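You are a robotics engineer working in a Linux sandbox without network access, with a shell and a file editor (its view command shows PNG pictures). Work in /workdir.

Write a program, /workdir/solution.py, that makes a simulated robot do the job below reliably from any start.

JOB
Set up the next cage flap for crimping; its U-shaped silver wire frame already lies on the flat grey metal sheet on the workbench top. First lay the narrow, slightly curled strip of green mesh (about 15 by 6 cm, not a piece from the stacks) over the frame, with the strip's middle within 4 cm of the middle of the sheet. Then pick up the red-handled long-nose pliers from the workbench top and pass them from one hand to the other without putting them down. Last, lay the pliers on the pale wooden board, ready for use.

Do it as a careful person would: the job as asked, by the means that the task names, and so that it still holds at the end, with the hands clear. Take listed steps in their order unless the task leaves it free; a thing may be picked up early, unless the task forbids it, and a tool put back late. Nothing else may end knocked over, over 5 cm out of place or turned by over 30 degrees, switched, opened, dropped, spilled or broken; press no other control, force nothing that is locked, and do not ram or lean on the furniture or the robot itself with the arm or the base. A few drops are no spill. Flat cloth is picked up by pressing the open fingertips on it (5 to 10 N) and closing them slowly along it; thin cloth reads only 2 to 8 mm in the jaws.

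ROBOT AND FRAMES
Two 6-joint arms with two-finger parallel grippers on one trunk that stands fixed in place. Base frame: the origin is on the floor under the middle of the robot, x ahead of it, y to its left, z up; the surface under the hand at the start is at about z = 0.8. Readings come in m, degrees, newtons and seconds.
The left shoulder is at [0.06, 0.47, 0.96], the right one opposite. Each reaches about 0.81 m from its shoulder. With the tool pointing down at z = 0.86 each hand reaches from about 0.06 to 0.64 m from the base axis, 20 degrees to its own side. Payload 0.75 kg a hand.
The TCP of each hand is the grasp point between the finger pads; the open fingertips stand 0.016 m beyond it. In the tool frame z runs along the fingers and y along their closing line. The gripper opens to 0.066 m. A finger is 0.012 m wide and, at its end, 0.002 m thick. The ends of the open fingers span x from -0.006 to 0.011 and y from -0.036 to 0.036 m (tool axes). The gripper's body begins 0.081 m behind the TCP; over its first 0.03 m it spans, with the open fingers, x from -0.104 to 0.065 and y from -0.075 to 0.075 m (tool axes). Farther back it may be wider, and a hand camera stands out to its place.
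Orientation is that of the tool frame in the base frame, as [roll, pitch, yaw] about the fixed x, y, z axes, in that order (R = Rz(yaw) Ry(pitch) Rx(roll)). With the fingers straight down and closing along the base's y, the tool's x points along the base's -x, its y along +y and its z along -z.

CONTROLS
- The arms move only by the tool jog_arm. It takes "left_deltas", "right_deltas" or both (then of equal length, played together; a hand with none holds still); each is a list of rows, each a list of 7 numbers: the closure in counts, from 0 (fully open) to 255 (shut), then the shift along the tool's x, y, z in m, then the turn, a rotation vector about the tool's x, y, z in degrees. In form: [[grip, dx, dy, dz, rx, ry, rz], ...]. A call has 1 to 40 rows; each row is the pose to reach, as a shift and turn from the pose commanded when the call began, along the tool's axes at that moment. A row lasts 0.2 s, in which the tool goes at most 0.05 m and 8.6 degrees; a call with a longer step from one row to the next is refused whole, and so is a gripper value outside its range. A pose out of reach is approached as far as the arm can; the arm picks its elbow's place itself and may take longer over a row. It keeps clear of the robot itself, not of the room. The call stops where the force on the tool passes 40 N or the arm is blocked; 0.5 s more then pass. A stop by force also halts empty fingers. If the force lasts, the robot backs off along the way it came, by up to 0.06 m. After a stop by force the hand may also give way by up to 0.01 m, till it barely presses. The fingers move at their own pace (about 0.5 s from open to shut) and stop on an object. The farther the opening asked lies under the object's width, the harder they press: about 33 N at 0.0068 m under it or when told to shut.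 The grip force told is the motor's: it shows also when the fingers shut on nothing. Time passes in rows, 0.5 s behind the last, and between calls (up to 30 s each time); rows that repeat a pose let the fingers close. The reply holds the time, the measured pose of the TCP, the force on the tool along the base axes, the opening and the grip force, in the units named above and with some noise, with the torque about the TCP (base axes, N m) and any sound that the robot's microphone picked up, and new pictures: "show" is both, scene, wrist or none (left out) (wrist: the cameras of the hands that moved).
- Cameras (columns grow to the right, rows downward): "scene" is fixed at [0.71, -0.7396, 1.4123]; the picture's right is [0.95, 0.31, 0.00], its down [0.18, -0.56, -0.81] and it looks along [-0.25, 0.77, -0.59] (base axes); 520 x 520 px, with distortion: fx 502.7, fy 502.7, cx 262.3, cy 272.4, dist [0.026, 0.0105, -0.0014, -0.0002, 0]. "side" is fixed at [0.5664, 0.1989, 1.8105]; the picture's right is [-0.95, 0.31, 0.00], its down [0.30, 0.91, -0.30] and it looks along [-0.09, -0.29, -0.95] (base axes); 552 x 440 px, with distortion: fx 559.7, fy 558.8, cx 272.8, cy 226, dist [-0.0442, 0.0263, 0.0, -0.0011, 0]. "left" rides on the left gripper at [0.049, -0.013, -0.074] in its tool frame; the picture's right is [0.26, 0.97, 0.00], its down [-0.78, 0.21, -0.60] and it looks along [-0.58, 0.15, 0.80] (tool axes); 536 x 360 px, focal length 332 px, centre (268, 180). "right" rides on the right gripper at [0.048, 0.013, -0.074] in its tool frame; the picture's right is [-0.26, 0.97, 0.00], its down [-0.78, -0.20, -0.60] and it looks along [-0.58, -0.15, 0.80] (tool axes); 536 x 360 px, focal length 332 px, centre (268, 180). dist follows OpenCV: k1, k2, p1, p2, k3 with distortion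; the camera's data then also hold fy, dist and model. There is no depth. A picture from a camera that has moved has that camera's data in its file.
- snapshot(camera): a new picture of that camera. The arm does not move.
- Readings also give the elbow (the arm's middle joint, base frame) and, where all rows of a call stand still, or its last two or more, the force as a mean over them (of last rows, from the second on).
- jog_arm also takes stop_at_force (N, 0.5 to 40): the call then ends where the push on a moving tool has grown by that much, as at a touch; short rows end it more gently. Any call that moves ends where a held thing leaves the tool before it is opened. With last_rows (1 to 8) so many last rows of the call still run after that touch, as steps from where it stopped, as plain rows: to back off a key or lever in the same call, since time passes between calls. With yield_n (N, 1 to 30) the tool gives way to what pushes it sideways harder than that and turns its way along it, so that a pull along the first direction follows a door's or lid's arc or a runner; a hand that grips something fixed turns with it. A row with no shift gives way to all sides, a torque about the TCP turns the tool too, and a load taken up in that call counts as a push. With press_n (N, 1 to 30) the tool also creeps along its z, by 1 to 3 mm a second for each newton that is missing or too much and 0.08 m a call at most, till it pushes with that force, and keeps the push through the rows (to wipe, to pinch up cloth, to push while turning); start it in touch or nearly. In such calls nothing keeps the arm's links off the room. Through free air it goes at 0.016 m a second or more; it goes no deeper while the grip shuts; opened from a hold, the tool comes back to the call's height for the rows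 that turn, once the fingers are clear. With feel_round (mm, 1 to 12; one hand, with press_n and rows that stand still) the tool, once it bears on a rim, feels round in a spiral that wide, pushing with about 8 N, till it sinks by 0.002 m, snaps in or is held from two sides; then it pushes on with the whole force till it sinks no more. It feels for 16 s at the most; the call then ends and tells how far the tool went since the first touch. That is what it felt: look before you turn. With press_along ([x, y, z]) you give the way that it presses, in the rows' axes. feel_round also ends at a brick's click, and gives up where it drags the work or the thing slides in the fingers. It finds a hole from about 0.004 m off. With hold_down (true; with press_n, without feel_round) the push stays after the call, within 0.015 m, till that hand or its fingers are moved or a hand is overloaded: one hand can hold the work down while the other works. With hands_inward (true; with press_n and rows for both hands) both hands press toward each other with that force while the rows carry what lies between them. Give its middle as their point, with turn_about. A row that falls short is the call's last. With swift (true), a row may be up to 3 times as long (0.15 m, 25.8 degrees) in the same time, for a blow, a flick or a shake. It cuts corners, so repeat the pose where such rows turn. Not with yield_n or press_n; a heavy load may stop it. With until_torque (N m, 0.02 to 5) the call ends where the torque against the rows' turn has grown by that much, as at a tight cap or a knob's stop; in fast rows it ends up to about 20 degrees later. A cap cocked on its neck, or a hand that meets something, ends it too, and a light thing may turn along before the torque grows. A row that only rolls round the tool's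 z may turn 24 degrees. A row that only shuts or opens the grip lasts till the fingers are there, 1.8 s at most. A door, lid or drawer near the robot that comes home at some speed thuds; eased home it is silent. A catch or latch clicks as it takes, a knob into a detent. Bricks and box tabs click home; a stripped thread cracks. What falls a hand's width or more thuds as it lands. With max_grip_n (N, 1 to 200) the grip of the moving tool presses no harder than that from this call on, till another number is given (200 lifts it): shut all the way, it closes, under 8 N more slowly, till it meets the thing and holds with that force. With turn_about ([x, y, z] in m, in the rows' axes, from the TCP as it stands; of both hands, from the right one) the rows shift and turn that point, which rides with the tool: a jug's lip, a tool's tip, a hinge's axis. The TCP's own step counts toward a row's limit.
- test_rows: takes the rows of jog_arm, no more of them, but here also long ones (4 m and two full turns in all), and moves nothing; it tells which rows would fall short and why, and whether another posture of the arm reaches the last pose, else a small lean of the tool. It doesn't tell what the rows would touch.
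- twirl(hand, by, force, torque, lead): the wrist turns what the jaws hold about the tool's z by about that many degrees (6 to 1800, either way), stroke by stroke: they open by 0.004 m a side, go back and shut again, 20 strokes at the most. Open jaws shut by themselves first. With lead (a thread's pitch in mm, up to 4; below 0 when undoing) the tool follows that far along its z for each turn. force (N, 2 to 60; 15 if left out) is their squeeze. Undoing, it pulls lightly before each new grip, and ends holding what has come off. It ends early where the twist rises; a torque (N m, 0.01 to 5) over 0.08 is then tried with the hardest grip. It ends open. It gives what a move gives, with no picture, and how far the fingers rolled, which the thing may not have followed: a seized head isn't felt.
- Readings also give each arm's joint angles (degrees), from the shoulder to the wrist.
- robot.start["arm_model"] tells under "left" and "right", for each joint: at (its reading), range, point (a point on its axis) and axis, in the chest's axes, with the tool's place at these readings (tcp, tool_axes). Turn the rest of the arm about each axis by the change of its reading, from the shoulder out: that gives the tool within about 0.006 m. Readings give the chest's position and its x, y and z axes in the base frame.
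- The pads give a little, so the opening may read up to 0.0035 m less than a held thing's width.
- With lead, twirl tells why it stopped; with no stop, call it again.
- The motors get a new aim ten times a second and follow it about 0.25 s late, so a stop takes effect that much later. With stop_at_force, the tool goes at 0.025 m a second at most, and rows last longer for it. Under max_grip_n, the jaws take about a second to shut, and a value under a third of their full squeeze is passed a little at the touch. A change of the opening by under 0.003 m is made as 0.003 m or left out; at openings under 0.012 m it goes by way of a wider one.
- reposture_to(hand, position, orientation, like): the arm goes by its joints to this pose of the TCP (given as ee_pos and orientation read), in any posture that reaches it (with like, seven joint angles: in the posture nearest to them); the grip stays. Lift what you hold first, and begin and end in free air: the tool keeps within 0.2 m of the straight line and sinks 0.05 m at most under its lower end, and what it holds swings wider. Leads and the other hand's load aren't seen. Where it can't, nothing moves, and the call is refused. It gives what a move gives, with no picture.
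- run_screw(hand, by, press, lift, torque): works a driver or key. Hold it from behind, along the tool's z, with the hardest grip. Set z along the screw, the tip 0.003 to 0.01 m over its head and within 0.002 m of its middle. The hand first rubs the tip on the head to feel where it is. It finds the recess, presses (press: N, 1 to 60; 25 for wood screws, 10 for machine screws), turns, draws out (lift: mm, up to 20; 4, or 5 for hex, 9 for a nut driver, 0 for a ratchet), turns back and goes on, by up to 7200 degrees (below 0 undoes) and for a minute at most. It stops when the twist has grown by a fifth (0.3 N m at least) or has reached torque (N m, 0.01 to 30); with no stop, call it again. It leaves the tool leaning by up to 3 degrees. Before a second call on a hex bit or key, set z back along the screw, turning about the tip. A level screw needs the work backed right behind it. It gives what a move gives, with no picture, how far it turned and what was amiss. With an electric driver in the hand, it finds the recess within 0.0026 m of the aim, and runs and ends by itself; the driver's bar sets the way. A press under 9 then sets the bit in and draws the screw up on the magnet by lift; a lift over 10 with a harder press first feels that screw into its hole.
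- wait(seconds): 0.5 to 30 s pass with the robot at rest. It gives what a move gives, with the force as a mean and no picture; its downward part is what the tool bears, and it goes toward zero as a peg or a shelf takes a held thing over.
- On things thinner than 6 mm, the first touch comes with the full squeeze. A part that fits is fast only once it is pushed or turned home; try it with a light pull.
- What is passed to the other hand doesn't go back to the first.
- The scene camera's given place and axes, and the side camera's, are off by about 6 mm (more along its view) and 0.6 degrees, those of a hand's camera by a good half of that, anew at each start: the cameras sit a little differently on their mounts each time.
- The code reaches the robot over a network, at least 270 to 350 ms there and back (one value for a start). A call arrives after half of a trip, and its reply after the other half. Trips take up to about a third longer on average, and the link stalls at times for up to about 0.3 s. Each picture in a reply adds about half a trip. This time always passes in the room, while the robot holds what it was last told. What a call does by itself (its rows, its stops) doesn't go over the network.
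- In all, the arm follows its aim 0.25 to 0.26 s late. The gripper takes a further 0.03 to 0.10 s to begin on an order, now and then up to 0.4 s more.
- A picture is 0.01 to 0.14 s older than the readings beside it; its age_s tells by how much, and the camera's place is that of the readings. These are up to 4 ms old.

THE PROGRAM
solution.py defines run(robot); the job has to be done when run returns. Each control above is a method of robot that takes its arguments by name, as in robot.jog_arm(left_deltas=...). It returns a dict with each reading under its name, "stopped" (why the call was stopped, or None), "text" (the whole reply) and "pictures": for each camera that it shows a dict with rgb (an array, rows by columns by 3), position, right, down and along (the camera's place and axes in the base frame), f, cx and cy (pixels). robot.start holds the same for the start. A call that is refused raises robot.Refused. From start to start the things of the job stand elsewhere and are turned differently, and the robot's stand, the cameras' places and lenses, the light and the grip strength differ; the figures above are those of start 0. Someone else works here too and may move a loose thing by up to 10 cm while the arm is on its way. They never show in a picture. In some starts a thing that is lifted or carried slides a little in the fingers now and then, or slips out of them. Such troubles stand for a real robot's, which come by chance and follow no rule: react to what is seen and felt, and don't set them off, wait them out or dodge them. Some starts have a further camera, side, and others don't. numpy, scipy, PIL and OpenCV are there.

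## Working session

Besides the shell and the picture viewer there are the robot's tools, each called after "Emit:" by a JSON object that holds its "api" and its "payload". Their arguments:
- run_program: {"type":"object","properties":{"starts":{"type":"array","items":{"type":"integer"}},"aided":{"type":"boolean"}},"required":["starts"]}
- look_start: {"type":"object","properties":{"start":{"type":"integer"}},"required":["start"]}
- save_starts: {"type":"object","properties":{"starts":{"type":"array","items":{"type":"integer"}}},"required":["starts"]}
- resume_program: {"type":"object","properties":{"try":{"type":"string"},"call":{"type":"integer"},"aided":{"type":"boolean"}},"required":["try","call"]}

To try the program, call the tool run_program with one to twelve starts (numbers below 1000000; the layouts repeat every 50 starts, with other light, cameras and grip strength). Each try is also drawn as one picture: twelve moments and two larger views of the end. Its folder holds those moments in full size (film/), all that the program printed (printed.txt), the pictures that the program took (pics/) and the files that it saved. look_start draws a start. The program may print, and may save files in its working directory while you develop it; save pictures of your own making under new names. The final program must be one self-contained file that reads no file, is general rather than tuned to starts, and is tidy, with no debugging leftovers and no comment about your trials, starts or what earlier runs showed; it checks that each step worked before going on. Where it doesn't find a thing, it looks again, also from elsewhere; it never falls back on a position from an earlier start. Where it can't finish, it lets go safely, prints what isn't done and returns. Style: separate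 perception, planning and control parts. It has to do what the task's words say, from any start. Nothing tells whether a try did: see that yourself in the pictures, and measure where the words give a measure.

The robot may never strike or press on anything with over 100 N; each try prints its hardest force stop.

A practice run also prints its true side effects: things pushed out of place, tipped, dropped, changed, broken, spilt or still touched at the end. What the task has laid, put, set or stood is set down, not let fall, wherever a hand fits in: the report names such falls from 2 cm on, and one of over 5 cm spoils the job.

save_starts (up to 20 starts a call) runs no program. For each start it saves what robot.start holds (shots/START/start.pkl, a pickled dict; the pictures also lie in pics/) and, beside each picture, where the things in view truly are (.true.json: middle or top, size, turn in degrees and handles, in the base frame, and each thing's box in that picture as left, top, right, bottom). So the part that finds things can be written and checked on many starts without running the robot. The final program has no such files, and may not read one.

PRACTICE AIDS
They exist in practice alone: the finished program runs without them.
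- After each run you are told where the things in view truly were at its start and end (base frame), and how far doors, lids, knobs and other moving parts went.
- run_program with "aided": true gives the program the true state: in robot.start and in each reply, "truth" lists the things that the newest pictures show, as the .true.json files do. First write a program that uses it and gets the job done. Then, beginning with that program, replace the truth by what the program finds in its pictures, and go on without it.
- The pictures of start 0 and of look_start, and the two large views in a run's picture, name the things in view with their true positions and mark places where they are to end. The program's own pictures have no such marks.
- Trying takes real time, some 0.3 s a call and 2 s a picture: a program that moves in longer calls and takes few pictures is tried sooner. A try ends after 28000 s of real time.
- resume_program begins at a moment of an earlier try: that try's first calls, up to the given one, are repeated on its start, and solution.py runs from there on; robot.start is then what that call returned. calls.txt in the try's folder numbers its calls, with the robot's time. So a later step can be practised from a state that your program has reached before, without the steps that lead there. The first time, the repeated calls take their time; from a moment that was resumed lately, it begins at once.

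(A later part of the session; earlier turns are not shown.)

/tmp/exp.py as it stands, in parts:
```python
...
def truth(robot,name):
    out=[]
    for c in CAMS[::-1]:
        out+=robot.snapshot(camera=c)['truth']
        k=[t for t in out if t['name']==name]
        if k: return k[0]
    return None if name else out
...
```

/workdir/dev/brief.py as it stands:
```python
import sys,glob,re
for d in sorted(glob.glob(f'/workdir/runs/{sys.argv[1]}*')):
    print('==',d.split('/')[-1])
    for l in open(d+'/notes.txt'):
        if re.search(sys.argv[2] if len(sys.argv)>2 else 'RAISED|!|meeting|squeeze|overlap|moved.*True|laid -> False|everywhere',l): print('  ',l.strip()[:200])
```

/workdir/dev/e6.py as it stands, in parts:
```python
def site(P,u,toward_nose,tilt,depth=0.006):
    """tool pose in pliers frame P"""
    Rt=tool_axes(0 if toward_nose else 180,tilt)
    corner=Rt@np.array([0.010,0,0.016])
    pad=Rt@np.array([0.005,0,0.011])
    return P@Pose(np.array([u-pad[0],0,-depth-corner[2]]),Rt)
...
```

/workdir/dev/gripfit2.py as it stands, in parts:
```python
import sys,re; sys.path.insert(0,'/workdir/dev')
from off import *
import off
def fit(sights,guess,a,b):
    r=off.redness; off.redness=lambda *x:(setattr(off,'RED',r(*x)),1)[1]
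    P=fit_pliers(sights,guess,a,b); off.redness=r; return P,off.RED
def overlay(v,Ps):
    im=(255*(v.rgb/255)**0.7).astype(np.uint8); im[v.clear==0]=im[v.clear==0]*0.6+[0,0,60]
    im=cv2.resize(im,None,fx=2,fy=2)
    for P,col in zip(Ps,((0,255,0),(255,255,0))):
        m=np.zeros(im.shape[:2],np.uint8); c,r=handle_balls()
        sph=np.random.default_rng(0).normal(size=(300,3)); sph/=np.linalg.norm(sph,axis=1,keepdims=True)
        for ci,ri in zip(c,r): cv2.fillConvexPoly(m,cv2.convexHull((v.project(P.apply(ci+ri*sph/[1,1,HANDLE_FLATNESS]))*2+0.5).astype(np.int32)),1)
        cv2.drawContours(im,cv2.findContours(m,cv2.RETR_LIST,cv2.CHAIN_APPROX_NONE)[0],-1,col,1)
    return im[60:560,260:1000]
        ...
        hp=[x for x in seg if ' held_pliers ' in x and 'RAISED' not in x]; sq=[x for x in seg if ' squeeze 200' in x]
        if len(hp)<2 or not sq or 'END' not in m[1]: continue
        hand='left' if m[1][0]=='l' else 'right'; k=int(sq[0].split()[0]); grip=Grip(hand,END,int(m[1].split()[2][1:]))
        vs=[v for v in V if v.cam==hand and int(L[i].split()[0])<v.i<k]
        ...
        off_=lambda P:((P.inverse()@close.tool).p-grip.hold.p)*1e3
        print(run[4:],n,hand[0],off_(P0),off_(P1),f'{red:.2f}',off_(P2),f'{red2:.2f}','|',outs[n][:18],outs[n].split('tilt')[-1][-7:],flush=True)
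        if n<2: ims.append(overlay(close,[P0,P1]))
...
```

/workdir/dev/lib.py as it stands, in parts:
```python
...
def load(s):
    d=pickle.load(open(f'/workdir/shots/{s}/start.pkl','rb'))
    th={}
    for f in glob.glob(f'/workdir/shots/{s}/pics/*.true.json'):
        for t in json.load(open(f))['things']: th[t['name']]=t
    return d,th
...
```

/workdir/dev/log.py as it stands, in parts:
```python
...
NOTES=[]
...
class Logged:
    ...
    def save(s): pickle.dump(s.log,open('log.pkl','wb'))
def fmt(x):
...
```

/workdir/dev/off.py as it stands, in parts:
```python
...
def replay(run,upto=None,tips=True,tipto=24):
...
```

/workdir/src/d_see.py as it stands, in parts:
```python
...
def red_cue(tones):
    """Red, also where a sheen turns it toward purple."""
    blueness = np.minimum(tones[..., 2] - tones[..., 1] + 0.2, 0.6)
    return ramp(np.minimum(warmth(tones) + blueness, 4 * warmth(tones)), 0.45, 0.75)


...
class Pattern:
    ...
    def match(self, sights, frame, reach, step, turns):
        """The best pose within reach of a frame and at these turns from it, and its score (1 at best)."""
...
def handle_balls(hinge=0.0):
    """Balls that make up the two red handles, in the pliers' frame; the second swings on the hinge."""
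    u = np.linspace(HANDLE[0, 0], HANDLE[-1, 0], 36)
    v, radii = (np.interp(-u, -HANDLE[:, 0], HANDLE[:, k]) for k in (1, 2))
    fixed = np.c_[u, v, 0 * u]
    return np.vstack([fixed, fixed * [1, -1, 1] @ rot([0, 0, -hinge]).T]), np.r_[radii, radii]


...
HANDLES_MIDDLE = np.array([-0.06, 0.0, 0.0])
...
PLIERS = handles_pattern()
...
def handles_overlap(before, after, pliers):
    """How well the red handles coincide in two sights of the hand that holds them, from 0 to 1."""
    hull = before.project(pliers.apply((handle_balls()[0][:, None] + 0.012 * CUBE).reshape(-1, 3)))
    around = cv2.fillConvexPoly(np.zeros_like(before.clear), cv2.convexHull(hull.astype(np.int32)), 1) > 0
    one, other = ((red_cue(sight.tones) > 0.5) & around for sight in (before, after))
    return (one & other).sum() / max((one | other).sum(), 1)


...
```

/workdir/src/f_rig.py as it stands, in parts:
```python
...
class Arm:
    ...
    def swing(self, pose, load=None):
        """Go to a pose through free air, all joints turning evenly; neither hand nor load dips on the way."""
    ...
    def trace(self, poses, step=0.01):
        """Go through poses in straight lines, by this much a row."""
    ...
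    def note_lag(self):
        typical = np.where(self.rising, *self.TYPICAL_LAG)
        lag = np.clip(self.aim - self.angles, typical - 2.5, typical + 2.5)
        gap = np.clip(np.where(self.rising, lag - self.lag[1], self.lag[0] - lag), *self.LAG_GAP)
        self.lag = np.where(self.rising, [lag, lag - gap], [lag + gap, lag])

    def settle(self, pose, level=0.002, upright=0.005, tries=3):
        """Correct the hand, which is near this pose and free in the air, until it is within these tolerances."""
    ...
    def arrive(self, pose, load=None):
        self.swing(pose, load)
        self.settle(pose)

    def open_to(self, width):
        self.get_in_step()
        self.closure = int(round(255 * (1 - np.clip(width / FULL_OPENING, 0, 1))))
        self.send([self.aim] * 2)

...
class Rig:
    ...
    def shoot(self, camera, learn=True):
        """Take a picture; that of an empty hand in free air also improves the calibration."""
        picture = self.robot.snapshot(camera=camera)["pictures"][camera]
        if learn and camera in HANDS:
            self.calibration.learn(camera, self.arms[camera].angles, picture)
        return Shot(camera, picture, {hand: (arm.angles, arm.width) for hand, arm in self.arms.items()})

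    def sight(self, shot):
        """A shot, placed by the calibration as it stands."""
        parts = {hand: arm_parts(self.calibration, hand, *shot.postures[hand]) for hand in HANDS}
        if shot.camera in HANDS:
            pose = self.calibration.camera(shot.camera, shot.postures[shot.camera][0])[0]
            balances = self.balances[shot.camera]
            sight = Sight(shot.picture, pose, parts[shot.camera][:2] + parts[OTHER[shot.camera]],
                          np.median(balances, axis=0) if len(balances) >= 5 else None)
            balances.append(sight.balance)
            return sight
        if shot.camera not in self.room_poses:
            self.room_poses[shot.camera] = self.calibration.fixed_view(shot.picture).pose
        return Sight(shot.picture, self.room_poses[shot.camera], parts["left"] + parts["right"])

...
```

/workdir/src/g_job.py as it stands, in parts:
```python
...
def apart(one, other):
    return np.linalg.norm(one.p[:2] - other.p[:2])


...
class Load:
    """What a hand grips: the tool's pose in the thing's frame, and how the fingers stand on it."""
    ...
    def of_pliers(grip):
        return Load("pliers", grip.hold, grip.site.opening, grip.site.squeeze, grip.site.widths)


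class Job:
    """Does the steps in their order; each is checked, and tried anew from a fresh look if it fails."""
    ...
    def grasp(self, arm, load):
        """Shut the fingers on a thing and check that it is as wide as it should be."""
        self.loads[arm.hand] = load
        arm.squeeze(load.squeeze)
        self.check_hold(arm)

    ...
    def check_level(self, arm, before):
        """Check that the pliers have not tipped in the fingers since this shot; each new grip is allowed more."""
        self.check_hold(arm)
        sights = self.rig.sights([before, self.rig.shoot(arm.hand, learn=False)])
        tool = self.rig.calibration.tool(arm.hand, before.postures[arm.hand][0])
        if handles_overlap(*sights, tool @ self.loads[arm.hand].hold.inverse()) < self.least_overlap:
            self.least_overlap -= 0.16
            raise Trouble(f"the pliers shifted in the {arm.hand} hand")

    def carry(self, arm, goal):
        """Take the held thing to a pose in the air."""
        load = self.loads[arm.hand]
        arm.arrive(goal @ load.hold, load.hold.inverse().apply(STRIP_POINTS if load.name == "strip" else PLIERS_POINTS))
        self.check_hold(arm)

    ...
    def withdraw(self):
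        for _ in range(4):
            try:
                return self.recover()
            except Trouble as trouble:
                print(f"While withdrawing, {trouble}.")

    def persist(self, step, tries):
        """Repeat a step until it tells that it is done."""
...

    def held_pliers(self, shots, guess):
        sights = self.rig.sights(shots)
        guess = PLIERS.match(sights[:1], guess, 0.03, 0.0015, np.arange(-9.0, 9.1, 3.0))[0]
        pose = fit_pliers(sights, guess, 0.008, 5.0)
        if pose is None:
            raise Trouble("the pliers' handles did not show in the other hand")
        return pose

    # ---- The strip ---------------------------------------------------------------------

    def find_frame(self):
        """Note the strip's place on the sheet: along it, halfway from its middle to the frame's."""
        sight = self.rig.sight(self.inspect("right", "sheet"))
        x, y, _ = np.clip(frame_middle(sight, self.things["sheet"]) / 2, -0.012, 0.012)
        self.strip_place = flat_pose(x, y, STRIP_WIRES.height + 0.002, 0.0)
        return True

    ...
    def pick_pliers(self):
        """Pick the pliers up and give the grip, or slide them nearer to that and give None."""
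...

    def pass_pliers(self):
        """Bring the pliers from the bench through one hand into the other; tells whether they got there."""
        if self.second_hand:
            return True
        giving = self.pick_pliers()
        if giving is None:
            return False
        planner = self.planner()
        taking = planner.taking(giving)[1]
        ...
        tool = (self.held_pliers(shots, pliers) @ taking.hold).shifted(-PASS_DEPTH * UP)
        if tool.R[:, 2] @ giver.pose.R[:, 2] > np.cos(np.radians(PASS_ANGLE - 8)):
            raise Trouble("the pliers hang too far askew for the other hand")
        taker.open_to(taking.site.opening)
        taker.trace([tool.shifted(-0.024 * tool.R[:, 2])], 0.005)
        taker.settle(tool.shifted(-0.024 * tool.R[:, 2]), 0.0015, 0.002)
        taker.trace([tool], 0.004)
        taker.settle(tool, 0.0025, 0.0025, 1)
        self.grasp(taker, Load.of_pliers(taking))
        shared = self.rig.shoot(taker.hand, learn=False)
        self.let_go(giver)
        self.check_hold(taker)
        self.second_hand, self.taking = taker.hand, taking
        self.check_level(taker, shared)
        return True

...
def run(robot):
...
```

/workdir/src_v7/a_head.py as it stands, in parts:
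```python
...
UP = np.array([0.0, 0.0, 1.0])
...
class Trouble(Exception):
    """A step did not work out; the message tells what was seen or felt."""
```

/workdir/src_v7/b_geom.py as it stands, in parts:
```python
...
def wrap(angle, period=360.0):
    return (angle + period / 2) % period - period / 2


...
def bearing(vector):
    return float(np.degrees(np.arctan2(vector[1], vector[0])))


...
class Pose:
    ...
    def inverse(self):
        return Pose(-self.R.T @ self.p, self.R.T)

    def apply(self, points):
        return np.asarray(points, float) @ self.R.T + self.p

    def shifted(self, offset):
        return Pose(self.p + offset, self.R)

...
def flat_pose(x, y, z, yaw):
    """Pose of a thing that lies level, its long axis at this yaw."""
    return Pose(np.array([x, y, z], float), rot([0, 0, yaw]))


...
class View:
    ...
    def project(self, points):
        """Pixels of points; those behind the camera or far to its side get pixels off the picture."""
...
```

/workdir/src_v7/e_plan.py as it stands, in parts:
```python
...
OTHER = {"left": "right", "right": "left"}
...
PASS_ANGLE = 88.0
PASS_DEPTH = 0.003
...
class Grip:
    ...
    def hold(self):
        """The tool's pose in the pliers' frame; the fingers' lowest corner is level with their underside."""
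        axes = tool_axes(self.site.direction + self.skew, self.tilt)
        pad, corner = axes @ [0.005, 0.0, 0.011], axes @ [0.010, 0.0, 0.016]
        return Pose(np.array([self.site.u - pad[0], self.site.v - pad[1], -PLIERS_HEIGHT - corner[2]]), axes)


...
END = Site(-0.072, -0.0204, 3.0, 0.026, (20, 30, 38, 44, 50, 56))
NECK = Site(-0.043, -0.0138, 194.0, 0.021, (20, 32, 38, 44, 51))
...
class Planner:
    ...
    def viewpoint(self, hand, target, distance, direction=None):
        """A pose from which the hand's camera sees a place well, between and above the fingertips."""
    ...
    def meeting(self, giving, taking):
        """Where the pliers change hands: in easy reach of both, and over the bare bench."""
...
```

View /workdir/m1.png

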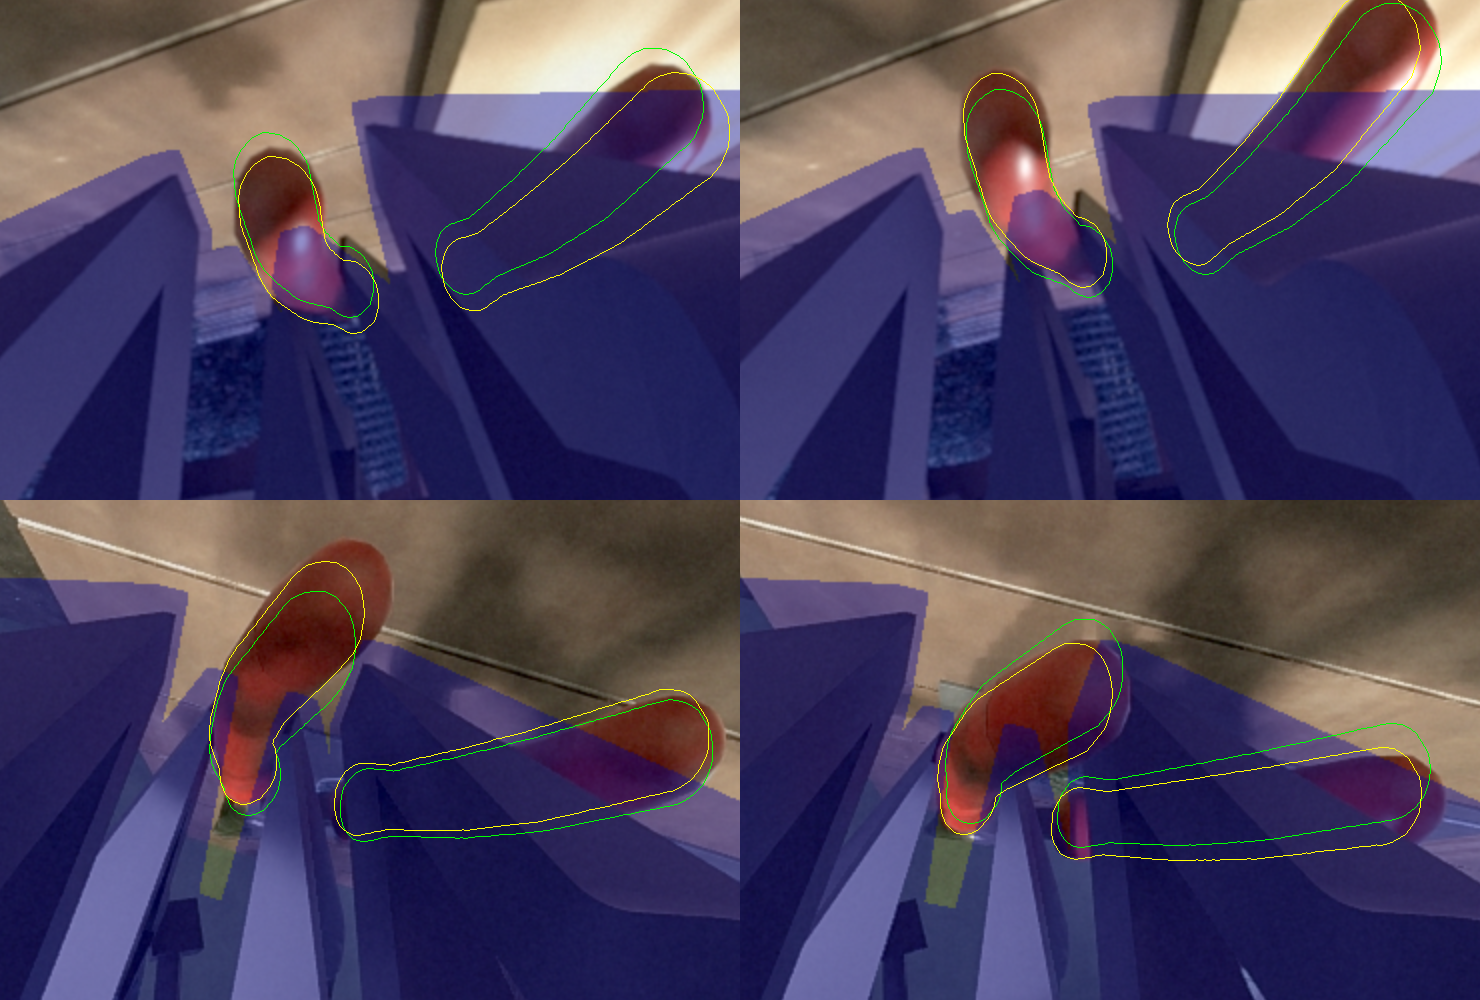

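```bash
cd /workdir; python3 - <<'E'
s=open('dev/gripfit2.py').read()
s=s.replace("or 'END' not in m[1]: continue",": continue").replace("grip=Grip(hand,END,","grip=Grip(hand,END if 'END' in m[1] else NECK,")
i=s.index("        print(run[4:]"); j=s.index("        if n<2")
s=s[:i]+'''        T=[v.truth.get('long-nose pliers') for v in vs]; T=[t for t in T if t]; tz=T[-1]['centre'][2]
        Ps,_=fit(vs[1:2],P0,0.004,1.0); zz=lambda P:(P.apply([-0.06,0,0])[2]-tz)*1e3; pit=lambda P:np.degrees(np.arcsin(P.R[2,0]))
        print(run[9:],n,hand[0],m[1][2:6],[round(t['centre'][2]*1e3) for t in T],f'z-true: far {zz(P0):.1f} standoff {zz(Ps):.1f} close {zz(P1):.1f} both {zz(P2):.1f} pitch {pit(P0):.0f} {pit(P2):.0f} depth',off_(P1)[2].round(1),off_(P2)[2].round(1),f'{red2:.2f}',outs[n].split('tilt')[-1][-6:],flush=True)
'''+s[j:].replace("if n<2","if 'NECK' in m[1] and n in (8,10,11)")
open('dev/gripfit3.py','w').write(s)
E
python3 dev/gripfit3.py 052_start7 053_start22 053_start8 2>&1 | cut -c1-190
```

```text
7 0 r END  [858, 860, 860, 861] z-true: far -0.9 standoff -1.5 close 2.7 both 1.6 pitch 3 -0 depth -11.2 -10.6 1.00  26 26
7 1 r END  [853, 853, 853, 852] z-true: far 1.9 standoff -0.0 close -0.7 both -0.4 pitch 3 3 depth -0.3 -0.6 1.00  1 1 1
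7 2 r END  [854, 853, 853, 853] z-true: far 1.7 standoff -1.3 close 0.7 both -0.2 pitch 2 1 depth -6.3 -6.0 1.00  1 1 1
7 3 r END  [861, 862, 863, 865] z-true: far -3.9 standoff -4.3 close -0.5 both -0.2 pitch 0 -1 depth -6.6 -6.9 0.94  2 2 2
7 4 r END  [855, 856, 856, 857] z-true: far -1.1 standoff -2.0 close 0.3 both 0.6 pitch 2 1 depth -1.0 -1.7 1.00  3 3 4
7 5 r END  [856, 856, 856, 855] z-true: far 1.8 standoff -0.3 close 0.6 both 0.5 pitch 2 1 depth -5.4 -5.4 1.00  1 1 0
7 6 r END  [856, 858, 858, 860] z-true: far -3.2 standoff -1.1 close 1.2 both 0.4 pitch 2 1 depth -11.7 -12.0 0.92  9 9 9
7 7 r END  [854, 854, 854, 853] z-true: far 1.0 standoff -0.8 close 0.7 both -1.2 pitch 2 1 depth -5.1 -3.7 1.00  15 15
22 0 l END  [856, 854, 854, 853] z-true: far 2.0 standoff 3.0 close 0.1 both 0.7 pitch -2 2 depth -3.9 -2.3 1.00 18  18
22 1 l END  [858, 859, 859, 860] z-true: far -2.0 standoff -1.4 close 0.5 both 2.3 pitch 2 -1 depth -10.3 -11.9 1.00 29  29
22 2 l END  [855, 857, 857, 859] z-true: far -3.2 standoff -2.4 close -0.7 both 1.1 pitch 2 -0 depth -11.1 -12.9 1.00 28  28
22 3 l END  [858, 859, 859, 860] z-true: far -0.5 standoff 0.6 close 0.7 both 1.6 pitch 0 -1 depth -9.4 -10.1 1.00 12  13
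22 4 l END  [856, 857, 857, 859] z-true: far -1.6 standoff -1.1 close 0.5 both 1.2 pitch 1 -0 depth -11.3 -11.9 1.00 27  28
22 5 l END  [860, 863, 863, 865] z-true: far -1.8 standoff -1.4 close 0.5 both 1.9 pitch 1 -2 depth -15.6 -17.4 1.00 ) 1  0
22 6 l END  [855, 856, 857, 858] z-true: far -1.1 standoff -0.5 close -0.2 both 0.8 pitch 1 0 depth -3.5 -4.2 1.00 ) 1  1
22 7 l END  [856, 857, 858, 859] z-true: far -2.0 standoff -1.0 close -0.7 both 0.5 pitch 2 0 depth -9.7 -10.9 1.00 27  27
22 8 r NECK [855, 855, 855, 849] z-true: far 2.9 standoff 3.3 close -0.9 both 1.4 pitch 3 -3 depth -2.5 -3.1 0.60 ed one
22 9 r NECK [858, 861, 862, 854] z-true: far 1.3 standoff 4.1 close 4.0 both 3.6 pitch 2 -2 depth -10.1 -9.2 0.75 ed one
22 10 r NECK [854, 854, 854, 843] z-true: far 6.3 standoff 7.9 close 0.8 both 4.2 pitch 4 -1 depth -5.7 -7.5 0.74 10  10
8 0 r END  [858, 859, 860, 861] z-true: far -1.6 standoff -2.3 close 0.7 both 1.2 pitch 5 4 depth -10.4 -11.5 1.00 29  29
8 1 r END  [858, 861, 861, 863] z-true: far -4.3 standoff -3.3 close 0.9 both 0.7 pitch 1 -1 depth -12.5 -12.4 1.00 1 2  2
8 2 r END  [857, 857, 857, 856] z-true: far 1.1 standoff -0.2 close 1.9 both 0.9 pitch 2 0 depth -7.8 -6.9 1.00 19  19
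8 3 r END  [858, 859, 859, 860] z-true: far -2.0 standoff -1.9 close 0.6 both 0.5 pitch -0 -2 depth -8.8 -9.2 0.92 28  28
8 4 r END  [859, 861, 861, 863] z-true: far -4.2 standoff -3.5 close 1.7 both 2.5 pitch 1 2 depth -14.0 -14.7 0.83 19  19
8 5 r END  [858, 859, 859, 860] z-true: far 0.8 standoff 0.7 close 2.0 both 2.3 pitch 4 5 depth -13.3 -13.3 0.87 29  28
8 6 r END  [854, 855, 855, 856] z-true: far -0.8 standoff -1.3 close -0.0 both -0.2 pitch -0 -1 depth -2.4 -2.4 0.87 ) 1  1
8 7 r END  [857, 857, 857, 856] z-true: far 1.6 standoff 1.9 close 3.3 both 2.9 pitch 4 3 depth -11.2 -11.1 1.00 26  26
8 8 l NECK [853, 853, 853, 848] z-true: far 3.9 standoff 3.8 close 0.9 both 1.5 pitch -1 -1 depth -4.0 -3.9 0.88 7 7  8
8 9 l NECK [852, 851, 851, 847] z-true: far 3.9 standoff 3.7 close 1.2 both 1.3 pitch -2 -2 depth -5.7 -5.2 0.76 5 5  5
8 10 l NECK [856, 857, 857, 854] z-true: far 0.5 standoff 0.7 close -0.5 both -0.2 pitch -1 -1 depth -4.1 -4.4 0.84 10  10
8 11 l NECK [855, 856, 856, 847] z-true: far 6.8 standoff 7.9 close -2.8 both 5.2 pitch -1 -3 depth 0.6 -6.4 0.69 17  17
8 12 l NECK [858, 860, 860, 849] z-true: far 6.2 standoff 8.5 close 2.9 both 4.1 pitch 1 -2 depth -9.3 -9.0 0.54 18  18
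```

```bash
cd /workdir; python3 - <<'E'
import pickle,re
for run,ns in (('053_start8',(1,2,4,8,11)),('052_start7',(1,3))):
    log=pickle.load(open(f'runs/{run}/log.pkl','rb')); L=open(f'runs/{run}/notes.txt').read().split('\n')
    ms=[i for i,l in enumerate(L) if ' meeting ' in l]
    for n in ns:
        i=ms[n]; g='left' if re.findall(r'\[(.*?)\]',L[i])[0][0]=='l' else 'right'; k0=int(L[i].split()[0]); k1=int([x for x in L[i:] if ' squeeze 200' in x][0].split()[0])
        o=[]
        for k in range(k0+1,k1+1):
            nm,kw,r=log[k]; t=[t for t in r.get('truth',[]) if t['name']=='long-nose pliers']
            if nm=='snapshot': o.append(f"S[{t[0]['centre'][2]*1e3:.0f}]" if t else 'S')
            else: o.append(f"{'G' if g+'_deltas' in kw else 't'}{r['time_s']-log[k0][2].get('time_s',0) if log[k0][2].get('time_s') else r['time_s']:.0f}s:{r[g+'_ee_pos'][2]*1e3:.1f}")
        print(run[4:],n,*o)
print(log[k1-1][2].keys())
E
```

```text
start8 1 G2s:873.4 t5s:875.0 S[858] t11s:878.3 S[861] S[861] t14s:879.2 t16s:880.1 t18s:880.8 S[863] t20s:881.4
start8 2 G2s:874.7 t5s:875.0 S[857] t11s:875.3 t12s:875.3 S[857] S[857] t15s:875.2 t17s:875.1 t18s:875.0 t20s:874.8 S[856] t23s:874.5
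start8 4 G2s:873.7 t5s:875.4 S[859] t10s:877.9 S[861] S[861] t13s:879.2 t15s:880.0 t18s:880.5 S[863] t20s:881.0
start8 8 G2s:865.4 G3s:864.2 t7s:864.0 S[853] t13s:864.0 t14s:864.0 t15s:863.9 S[853] S[853] t20s:863.6 t23s:863.4 t25s:863.2 S[848] t27s:862.9
start8 11 G2s:865.4 t6s:865.9 S[855] t12s:866.9 t13s:867.1 S[856] S[856] t16s:867.3 t18s:867.5 t19s:867.6 t20s:867.8 t21s:868.2 t23s:868.5 S[847] t26s:868.6
start7 1 G2s:858.3 G3s:858.0 t7s:857.6 S[853] t12s:856.9 S[853] S[853] t14s:856.7 t16s:856.5 t19s:856.5 S[852] t21s:856.3
start7 3 G2s:862.5 t5s:864.5 S[861] t10s:866.5 S[862] S[863] t13s:867.3 t15s:867.7 t16s:868.0 t18s:868.4 t19s:868.6 S[865] t21s:869.1
dict_keys(['stopped', 'text', 'taken', 'truth', 'pictures'])
```

```bash
cd /workdir; python3 - <<'E'
import pickle,re
for run in '065_start304 058_start111 065_start309 056_start27 056_start30 058_start161 055_start22 065_start307'.split():
    log=pickle.load(open(f'runs/{run}/log.pkl','rb')); L=open(f'runs/{run}/notes.txt').read().split('\n')
    i=[i for i,l in enumerate(L) if ' meeting ' in l][0]
    g='left' if re.findall(r'\[(.*?)\]',L[i])[0][0]=='l' else 'right'; k0=int(L[i].split()[0]); k1=int([x for x in L[i:] if ' squeeze 200' in x][0].split()[0])
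    o=[];t0=None
    for k in range(k0+1,k1+1):
        nm,kw,r=log[k]
        if nm=='snapshot': o.append('S')
        else:
            t0=t0 or r['time_s']; o.append(f"{'G' if g+'_deltas' in kw else 't'}{r['time_s']-t0:.0f}s:{r[g+'_ee_pos'][2]*1e3:.1f}")
    print(run[4:],*o); print('    ',[x.split('->')[1].strip() for x in L[i:] if ' held_pliers ' in x][:2])
E
```

```text
start304 G0s:858.6 G2s:873.1 t6s:874.8 S t10s:877.3 S t13s:877.9 t14s:878.9 t15s:879.2 t18s:880.0 t19s:880.3
     ['(0.512,-0.028,0.857 y-105 t1)', '(0.513,-0.028,0.857 y-106 t3)']
start111 G0s:870.8 G1s:875.0 t5s:877.1 S t10s:879.4 S t15s:881.1 t17s:881.7 t18s:882.0 t20s:882.6 t22s:883.0
     ['(0.440,0.051,0.859 y75 t0)', '(0.439,0.052,0.862 y78 t4)']
start309 G0s:862.5 G1s:866.1 t5s:868.3 S t10s:870.3 S t14s:871.9 t16s:872.6 t18s:872.9 t20s:873.8 t21s:874.0
     ['(0.516,0.075,0.861 y76 t2)', '(0.518,0.076,0.859 y77 t1)']
start27 G0s:860.2 G1s:864.9 t5s:865.6 S t11s:867.1 S t13s:867.5 t15s:868.0 t16s:868.2 t18s:868.7 t20s:868.9
     ['(0.372,-0.052,0.857 y-104 t2)', '(0.369,-0.051,0.859 y-104 t1)']
start30 G0s:858.2 G2s:868.5 t5s:869.6 S t11s:870.9 S t13s:871.4 t15s:871.4 t17s:871.8 t19s:872.1
     ['(0.349,-0.051,0.860 y-104 t1)', '(0.348,-0.050,0.861 y-105 t1)']
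start161 G0s:871.9 t4s:872.6 S t9s:873.9 S t14s:875.0 t15s:875.5 t17s:875.8 t19s:876.1
     ['(0.437,0.053,0.857 y76 t1)', '(0.438,0.054,0.856 y76 t2)']
start22 G0s:869.5 G1s:861.0 t5s:859.2 S t10s:857.7 t12s:857.4 S t14s:856.8 t16s:856.5 t18s:856.3 t20s:855.9
     ['(0.359,-0.051,0.858 y-105 t1)', '(0.363,-0.051,0.853 y-103 t7)']
start307 G0s:861.1 G1s:862.0 t4s:861.7 S t10s:861.8 t11s:861.7 t12s:861.7 S t16s:861.4 t18s:861.2 t19s:861.1 t21s:860.9 t23s:860.7
     ['(0.468,0.049,0.861 y75 t1)', '(0.468,0.050,0.862 y77 t2)']
```

```bash
cd /workdir; cp -r src src_v8; python3 - <<'E'
p='src/g_job.py'; s=open(p).read()
old=s[s.index("    def held_pliers(self"):s.index("    # ---- The strip ---")]
new='''    def sights_beside(self, arm, shots):
        """Shots of what this hand holds, each moved along by as much as the hand has crept since."""
        sights = self.rig.sights(shots)
        for sight, shot in zip(sights, shots):
            sight.pose = arm.pose @ self.rig.tool_in(shot, arm.hand).inverse() @ sight.pose
        return sights

    def held_pliers(self, arm, shots):
        """The pliers' pose in the frame of the tool that holds them."""
        sights, guess = self.sights_beside(arm, shots), arm.pose @ self.loads[arm.hand].hold.inverse()
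        guess = PLIERS.match(sights[:1], guess, 0.03, 0.0015, np.arange(-9.0, 9.1, 3.0))[0]
        pose = fit_pliers(sights, guess, 0.008, 5.0)
        if pose is None:
            raise Trouble("the pliers' handles did not show in the other hand")
        return arm.pose.inverse() @ pose

'''
s=s.replace(old,new)
old=s[s.index("    def pass_pliers(self"):s.index("        self.grasp(taker, Load.of_pliers(taking))")]
new='''    def reach_round(self, taker, giver, grip):
        """Bring the open fingers round the handle that the other hand holds, looking again as they come nearer.

        The pliers tip over in a grip that is a few millimetres too deep, so the last looks set its depth.
        """
        def place(back=0.0):
            tool = (giver.pose @ in_hand @ grip.hold).shifted((rise - PASS_DEPTH) * UP)
            return tool.shifted(-back * tool.R[:, 2])

        in_hand, rise = self.loads[giver.hand].hold.inverse(), 0.0
        handles = (giver.pose @ in_hand).apply(HANDLES_MIDDLE)
        taker.swing(self.planner().viewpoint(taker.hand, handles, 0.24, bearing(place().R[:, 2]) * 0.4))
        shots = [self.rig.shoot(taker.hand)]
        in_hand = self.held_pliers(giver, shots)
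        taker.arrive(place(0.045).shifted(PASS_DEPTH * UP))
        shots.append(self.rig.shoot(taker.hand))
        in_hand = self.held_pliers(giver, shots)
        if place().R[:, 2] @ giver.pose.R[:, 2] > np.cos(np.radians(PASS_ANGLE - 8)):
            raise Trouble("the pliers hang too far askew for the other hand")
        taker.open_to(grip.site.opening)
        taker.trace([place(0.024)], 0.005)
        taker.settle(place(0.024), 0.0015, 0.002)
        for _ in range(4):
            taker.trace([place()], 0.004)
            taker.note_lag()
            sights = self.sights_beside(giver, [shots[-1], self.rig.shoot(taker.hand, learn=False)])
            seen = fit_pliers(sights, giver.pose @ in_hand, 0.004, 2.0)
            if seen is not None:
                rise = np.clip((seen @ grip.hold).p[2] - (giver.pose @ in_hand @ grip.hold).p[2], -0.004, 0.004)
            if apart(taker.pose, place()) < 0.0025 and abs(taker.pose.p[2] - place().p[2]) < 0.0016:
                break

    def pass_pliers(self):
        """Bring the pliers from the bench through one hand into the other; tells whether they got there."""
        if self.second_hand:
            return True
        giving = self.pick_pliers()
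        if giving is None:
            return False
        planner = self.planner()
        taking = planner.taking(giving)[1]
        giver, taker = self.arms[giving.hand], self.arms[taking.hand]
        self.carry(giver, planner.meeting(giving, taking))
        self.resting.discard(taker.hand)
        self.reach_round(taker, giver, taking)
'''
s=s.replace(old,new)
old='''        tool = self.rig.calibration.tool(arm.hand, before.postures[arm.hand][0])
        if handles_overlap(*sights, tool @ self.loads[arm.hand].hold.inverse()) < self.least_overlap:
'''
new='''        pliers = self.rig.tool_in(before, arm.hand) @ self.loads[arm.hand].hold.inverse()
        if handles_overlap(*sights, pliers) < self.least_overlap:
'''
assert old in s; s=s.replace(old,new)
open(p,'w').write(s)
p='src/f_rig.py'; s=open(p).read()
old='''    def sight(self, shot):
'''
new='''    def tool_in(self, shot, hand):
        return self.calibration.tool(hand, shot.postures[hand][0])

    def sight(self, shot):
'''
s=s.replace(old,new); open(p,'w').write(s)
E
cat > dev/e37.py <<'E'
def tilt_now(job,hand):
    r=job.rig.robot.snapshot(camera=hand)
    t=[t for t in r['truth'] if t['name']=='long-nose pliers']
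    return t[0]['tilt'] if t else None
INFO=[]
_fp=fit_pliers
def fit_pliers(sights,guess,a,b):
    r=_fp(sights,guess,a,b)
    if a==0.004:
        tk=JOB[0].arms[OTHER[JOB[0].first_hand]]; g=TK[0]
        d=lambda P:(tk.pose.p[2]-(P@g.hold).p[2])*1e3
        INFO.append(f'{d(guess):.1f}/'+('none' if r is None else f'{d(r):.1f}'))
    return r
_rr=Job.reach_round
JOB=[None];TK=[None]
def rr(self,taker,giver,grip):
    JOB[0]=self;TK[0]=grip; INFO.clear(); z=giver.pose.p[2]; _rr(self,taker,giver,grip); INFO.append(f'drift {(giver.pose.p[2]-z)*1e3:.1f} {fmt(grip)} t0 {tilt_now(self,taker.hand)}')
Job.reach_round=rr
def _run(robot):
    job=Job(robot); out=open('table.txt','w')
    job.persist(job.survey,2)
    job.persist(job.find_frame,3)
    job.persist(job.move_strip,4)
    for k in range(8):
        job.least_overlap=-1; job.second_hand=None
        if k==4: job.first_hand=OTHER[job.first_hand]
        try:
            while not job.pass_pliers(): pass
            print(*INFO,f'w{job.arms[job.second_hand].width*1e3:.1f} tilt',tilt_now(job,job.second_hand),[n for n in NOTES if 'overlap' in n][-1].split()[-1],file=out,flush=True)
        except Trouble as e: print(e,file=out,flush=True)
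        job.withdraw()
E
dev/mk.sh dev/e37.py
```

```text
(no output)
```

Emit:
{"api": "run_program", "payload": {"starts": [304,309], "aided": true}}

```text
start 304: the program ran to its end; ended at 763 s after 397 calls; force stops 0; side effects: nose pliers went back to the first hand; picture: runs/066_start304/film.png
truly, at the start (base frame, m): curled fifteen by six centimetre mesh panel middle [0.321, -0.026, 0.807], turned 64.0 degrees; zinc sheet middle [0.41, -0.23, 0.801], turned -90.0 degrees; long-nose pliers middle [0.618, -0.027, 0.807], turned -178.0 degrees; cage base board middle [0.35, 0.194, 0.807], turned 95.0 degrees; wire frame middle [0.451, -0.209, 0.803], turned -90.0 degrees; bottle cap middle [0.589, -0.431, 0.995], turned -70.0 degrees; water bottle middle [0.589, -0.431, 0.899], turned -70.0 degrees; long-nose pliers handle middle [0.639, -0.05, 0.807], turned to 0.0 degrees (shut 0.0, open 30.0)
truly, at the end (base frame, m): curled fifteen by six centimetre mesh panel middle [0.398, -0.219, 0.81], turned 0.0 degrees; zinc sheet middle [0.41, -0.23, 0.801], turned -90.0 degrees; long-nose pliers middle [0.354, -0.021, 0.807], turned -90.0 degrees; cage base board middle [0.35, 0.194, 0.807], turned 95.0 degrees; wire frame middle [0.451, -0.209, 0.803], turned -90.0 degrees; bottle cap middle [0.589, -0.431, 0.995], turned -70.0 degrees; water bottle middle [0.589, -0.431, 0.899], turned -70.0 degrees
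truly, parts that move: long-nose pliers handle turns from 0 (shut) to 30 (open) degrees: 0 at the start, 0 to 0.9 on the way, 0.7 at the end; row of wire tips turns from 0 (shut) to 120 (open) degrees: -0 at the start, -0 to -0 on the way, -0 at the end; row of wire tips turns from 0 (shut) to 120 (open) degrees: -0 at the start, -0 to -0 on the way, -0 at the end; row of wire tips turns from 0 (shut) to 120 (open) degrees: 0 at the start, 0 to 0 on the way, 0 at the end; row of wire ends turns from 0 (shut) to 100 (open) degrees: -0 at the start, -0 to -0 on the way, -0 at the end; row of wire ends turns from 0 (shut) to 100 (open) degrees: 0 at the start, 0 to 0 on the way, 0 at the end; row of wire tips turns from 0 (shut) to 120 (open) degrees: -0 at the start, -0 to -0 on the way, -0 at the end; row of wire tips turns from 0 (shut) to 120 (open) degrees: -0 at the start, -0 to -0 on the way, -0 at the end

start 309: the program ran to its end; ended at 557 s after 285 calls; force stops 0; side effects: nose pliers went back to the first hand; picture: runs/066_start309/film.png
truly, at the start (base frame, m): curled fifteen by six centimetre mesh panel middle [0.384, -0.058, 0.807], turned 57.0 degrees; zinc sheet middle [0.41, -0.23, 0.801], turned -90.0 degrees; long-nose pliers middle [0.673, -0.04, 0.807], turned 136.0 degrees; cage base board middle [0.354, 0.159, 0.807], turned 96.0 degrees; wire frame middle [0.451, -0.209, 0.803], turned -90.0 degrees; bottle cap middle [0.589, -0.431, 0.995], turned -70.0 degrees; water bottle middle [0.589, -0.431, 0.899], turned -70.0 degrees; long-nose pliers handle middle [0.671, -0.071, 0.807], turned to 0.0 degrees (shut 0.0, open 30.0); finished mesh flap middle [0.598, 0.294, 0.822], turned 138.0 degrees; finished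 mesh flap middle [0.597, 0.302, 0.829], turned 138.0 degrees; finished mesh flap middle [0.601, 0.296, 0.825], turned 137.0 degrees; finished mesh flap middle [0.594, 0.293, 0.812], turned 136.0 degrees; finished mesh flap middle [0.59, 0.299, 0.815], turned 135.0 degrees; finished mesh flap middle [0.602, 0.304, 0.836], turned 139.0 degrees; finished mesh flap middle [0.597, 0.306, 0.832], turned 134.0 degrees; finished mesh flap middle [0.592, 0.295, 0.808], turned 137.0 degrees
truly, at the end (base frame, m): curled fifteen by six centimetre mesh panel middle [0.403, -0.22, 0.81], turned 1.0 degrees; zinc sheet middle [0.41, -0.23, 0.801], turned -90.0 degrees; long-nose pliers middle [0.486, 0.051, 0.807], turned 87.0 degrees; cage base board middle [0.354, 0.159, 0.807], turned 96.0 degrees; wire frame middle [0.451, -0.209, 0.803], turned -90.0 degrees; bottle cap middle [0.589, -0.431, 0.995], turned -70.0 degrees; water bottle middle [0.589, -0.431, 0.899], turned -70.0 degrees
truly, parts that move: long-nose pliers handle turns from 0 (shut) to 30 (open) degrees: 0 at the start, 0 to 1 on the way, 1 at the end; row of wire tips turns from 0 (shut) to 120 (open) degrees: -0 at the start, -0 to -0 on the way, -0 at the end; row of wire tips turns from 0 (shut) to 120 (open) degrees: -0 at the start, -0 to -0 on the way, -0 at the end; row of wire ends turns from 0 (shut) to 100 (open) degrees: -0 at the start, -0 to -0 on the way, -0 at the end; row of wire tips turns from 0 (shut) to 120 (open) degrees: -0 at the start, -0 to -0 on the way, -0 at the end; row of wire tips turns from 0 (shut) to 120 (open) degrees: -0 at the start, -0 to -0 on the way, -0 at the end; row of wire ends turns from 0 (shut) to 100 (open) degrees: -0 at the start, -0 to -0 on the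 way, -0 at the end; row of wire ends turns from 0 (shut) to 100 (open) degrees: 0 at the start, 0 to 0 on the way, 0 at the end
```

```bash
cd /workdir; for f in runs/066*/table.txt; do echo $f; cut -c1-230 $f; done
```

```text
runs/066_start304/table.txt
-3.5/-5.9 -3.2/-5.4 -0.3/-2.6 drift 3.0 [l END t44 k0.0] t0 1 w10.9 tilt 5 0.67
-3.5/-5.8 -2.6/-3.6 drift -0.6 [l END t44 k0.0] t0 1 w10.9 tilt 1 0.94
-4.4/-5.9 -2.2/-2.6 drift 3.3 [l END t44 k0.0] t0 1 w10.9 tilt 1 0.94
-3.5/-5.7 -5.3/-6.4 -1.1/-2.6 drift 5.7 [l END t44 k0.0] t0 1 w10.9 tilt 1 0.94
-3.7/-2.3 drift 2.1 [r NECK t51 k0.0] t0 6 w10.5 tilt 6 0.60
-1.8/-1.7 drift -0.6 [r NECK t51 k0.0] t0 3 w10.5 tilt 4 0.67
-3.1/none drift 6.4 [r NECK t51 k0.0] t0 5 w10.2 tilt 5 0.62
-4.6/none -3.0/-0.3 -3.9/-1.3 -7.9/-4.9 drift 5.1 [r NECK t51 k0.0] t0 11 w10.2 tilt 13 0.72
runs/066_start309/table.txt
-4.5/-5.8 -3.7/-4.5 drift 9.7 [r END t44 k0.0] t0 0 w10.4 tilt 0 0.81
-4.7/-6.6 -2.2/-3.6 drift 3.6 [r END t44 k0.0] t0 1 w10.4 tilt 1 0.76
-3.8/-4.1 drift 7.8 [r END t44 k0.0] t0 1 w10.4 tilt 1 0.83
-4.4/-3.4 drift 4.8 [r END t44 k0.0] t0 1 w10.4 tilt 1 0.79
-1.9/-1.2 -3.1/-1.9 drift 6.8 [l NECK t44 k0.0] t0 1 w10.4 tilt 1 0.93
the pliers' handles did not show where they were expected
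the pliers' handles did not show where they were expected
the pliers' handles did not show where they were expected
```

```bash
cd /workdir; python3 dev/brief.py 066_start309 'RAISED|set_down|search|measure_pl' | tail -22; python3 - <<'E'
import pickle
log=pickle.load(open('runs/066_start309/log.pkl','rb'))
print([(i,list(l[2]['pictures'])) for i,l in enumerate(log) if i>=255 and l[0]=='snapshot'])
E
```

```text
   157 measure_pliers [2] -> (0.440,0.006,0.807 y76 t0)
   188 set_down r (0.438,0.001,0.807 y77 t0) -> None
   193 search [1] . -> <(0.442,0.001,0.807 y75 t0) 0.9085> red_cue
   193 measure_pliers [1] -> (0.442,0.002,0.807 y75 t0)
   193 measure_pliers [1] -> (0.442,0.002,0.807 y75 t0)
   195 measure_pliers [2] -> (0.442,0.002,0.807 y75 t0)
   227 set_down r (0.436,0.004,0.807 y77 t0) -> None
   232 search [1] . -> <(0.357,0.159,0.815 y96 t0) 0.7337> board_cue
   235 search [1] . -> <(0.440,0.007,0.807 y74 t0) 0.7802> red_cue
   235 measure_pliers [1] -> (0.438,0.007,0.807 y75 t0)
   235 measure_pliers [1] -> (0.438,0.006,0.807 y76 t0)
   237 measure_pliers [2] -> (0.439,0.007,0.807 y75 t0)
   273 set_down l (0.481,0.073,0.807 y87 t0) -> None
   278 search [1] . -> <(0.480,0.075,0.807 y84 t0) 0.7169> red_cue
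   278 measure_pliers [1] RAISED the pliers' handles did not show where they were expected
   278 choose_hand RAISED the pliers' handles did not show where they were expected
   281 search [1] . -> <(0.480,0.076,0.807 y84 t0) 0.7261> red_cue
   281 measure_pliers [1] RAISED the pliers' handles did not show where they were expected
   281 choose_hand RAISED the pliers' handles did not show where they were expected
   284 search [1] . -> <(0.480,0.077,0.807 y86 t0) 0.7358> red_cue
   284 measure_pliers [1] RAISED the pliers' handles did not show where they were expected
   284 choose_hand RAISED the pliers' handles did not show where they were expected
[(256, ['left']), (258, ['left']), (259, ['left']), (261, ['left']), (265, ['left']), (266, ['left']), (278, ['right']), (281, ['right']), (284, ['right'])]
```

```bash
cd /workdir; cat > dev/t1.py <<'E'
import sys,re; sys.path.insert(0,'/workdir/dev')
from off import *
import off
src=open('/workdir/dev/gripfit2.py').read(); exec(src[src.index('def fit('):src.index('ims=[]')])
log,C,V,th=replay('066_start309',upto=70)
v=[v for v in V if v.i==278][0]; t=v.truth['long-nose pliers']; print(t['centre'],t['yaw'],t.get('tilt'))
G=flat_pose(0.480,0.075,0.807,84); P,red=fit([v],G,(0.008,0.008,0.001),(1.0,1.0,6.0)); print(P.p*1e3,P.yaw,red,v.balance*100)
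pts=v.project(G.apply([[-0.06,0,0]]))[0].astype(int); x,y=pts; 
im=v.rgb[max(y-100,0):y+100,max(x-150,0):x+150]; cue=np.dstack([red_cue(v.tones)*255]*3).astype(np.uint8)[max(y-100,0):y+100,max(x-150,0):x+150]
cue=cue.copy()
for q in v.project(P.apply(handle_balls()[0])): cv2.circle(cue,(int(q[0])-max(x-150,0),int(q[1])-max(y-100,0)),1,(0,255,0),-1)
lib.save('/workdir/m1.png',cv2.resize(np.hstack([im,cue]),None,fx=2,fy=2))
E
python3 dev/t1.py
```

```text
[0.486, 0.051, 0.807] 87.0 0
[478.4  74.  808. ] 86.86071009149357 0.5972222222222222 [-497.6 -501.2 -499.2]
```

View /workdir/m1.png

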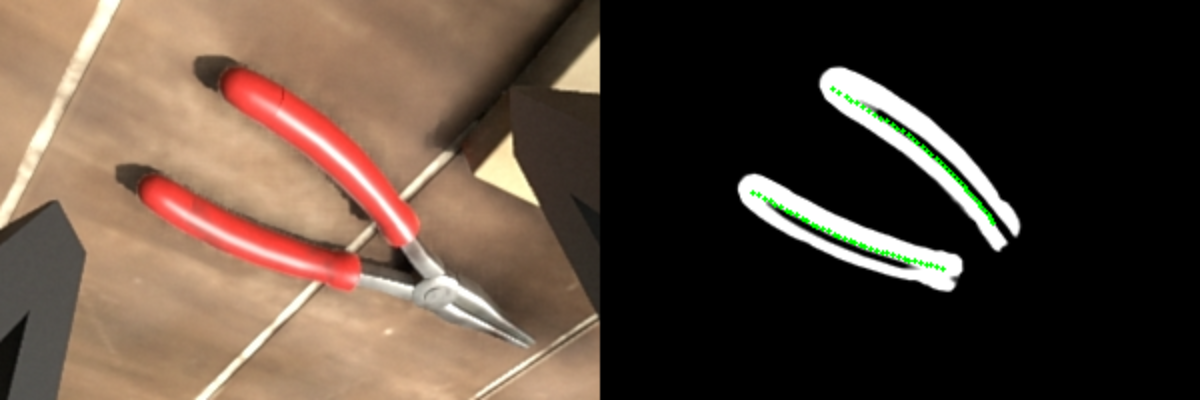

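```bash
cd /workdir; cat > dev/t2.py <<'E'
import sys,re; sys.path.insert(0,'/workdir/dev')
from off import *
import off
src=open('/workdir/dev/gripfit2.py').read(); exec(src[src.index('def fit('):src.index('def overlay')])
old=off.red_contours
def mk(k,bright):
    def new(sight):
        red=((red_cue(sight.tones)>0.5)&(sight.clear>0)).astype(np.uint8)
        a=cv2.morphologyEx(red,cv2.MORPH_CLOSE,np.ones((3,3))); b=cv2.morphologyEx(red,cv2.MORPH_CLOSE,np.ones((k,k)))
        m=a|(b&(sight.tones[...,0]>0.45)) if bright else b
        return [l for l in cv2.findContours(m.astype(np.uint8),cv2.RETR_EXTERNAL,cv2.CHAIN_APPROX_NONE)[0] if len(l)>15]
    return new
R=[]
for pat in sys.argv[1:]:
  for d in sorted(glob.glob('runs/'+pat)):
    log,C,V,th=replay(d[5:],upto=70); L=open(d+'/notes.txt').read().split('\n'); seen=set()
    for n,l in enumerate(L):
        m=re.match(r'(\d+) (search) \[1\] \. -> <\((.*?),(.*?),(.*?) y(.*?) t0\) (.*?)> red_cue',l) or re.match(r'(\d+) (held_pliers) .*\[2\] .*-> \((.*?),(.*?),(.*?) y(.*?) t',l)
        if not m or (m[2]=='search' and 'measure_pl' not in L[n+1]) or (m[2]!='search' and '066' in d): continue
        k=int(m[1]); v=[v for v in V if v.i==k][0]; G=flat_pose(*map(float,m.group(3,4,5,6)))
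        vs=[v] if m[2]=='search' else [w for w in V if w.cam==v.cam and w.i<=k][-2:]
        row=[];Ps=[]
        for f in (old,mk(7,False),mk(9,True)):
            off.red_contours=f
            P,red=fit(vs,G,*(((0.008,0.008,0.001),(1.0,1.0,6.0)) if m[2]=='search' else (0.008,5.0))); Ps.append(P)
            row+=[red*100,np.linalg.norm(P.apply(HANDLES_MIDDLE)-Ps[0].apply(HANDLES_MIDDLE))*1e3,abs(wrap(P.yaw-Ps[0].yaw))]
        R.append(row)
        if min(row[0::3])<88 or max(row[1::3])>0.5: print(d[5:],k,m[2],np.array(row),flush=True)
R=np.array(R); print(len(R),R.min(0),R.mean(0),R.max(0))
E
python3 dev/t2.py '066_start309' '065*' '058*' '055*' 2>&1 | cut -c1-170
```

```text
066_start309 278 search [ 59.7   0.    0.  100.    0.3   0.  100.    0.3   0. ]
066_start309 281 search [ 59.7   0.    0.  100.    0.4   0.3 100.    0.4   0.3]
066_start309 284 search [ 59.7   0.    0.  100.    0.5   0.  100.    0.5   0. ]
065_start303 72 held_pliers [56.9  0.   0.  56.7  0.9  0.2 57.4  0.4  1.5]
058_start111 134 held_pliers [60.2  0.   0.  51.7 11.8  0.1 50.8 11.8  0.1]
058_start161 55 search [ 98.6   0.    0.  100.    0.7   0.2  98.6   0.    0. ]
058_start167 90 search [ 98.6   0.    0.  100.    0.6   0.1  98.6   0.    0. ]
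055_start24 88 held_pliers [94.1  0.   0.  90.5  0.8  0.3 94.1  0.   0. ]
137 [56.9  0.   0.  51.7  0.   0.  50.8  0.   0. ] [97.9  0.   0.  98.9  0.2  0.1 98.7  0.1  0. ] [100.    0.    0.  100.   11.8   0.6 100.   11.8   1.5]
```

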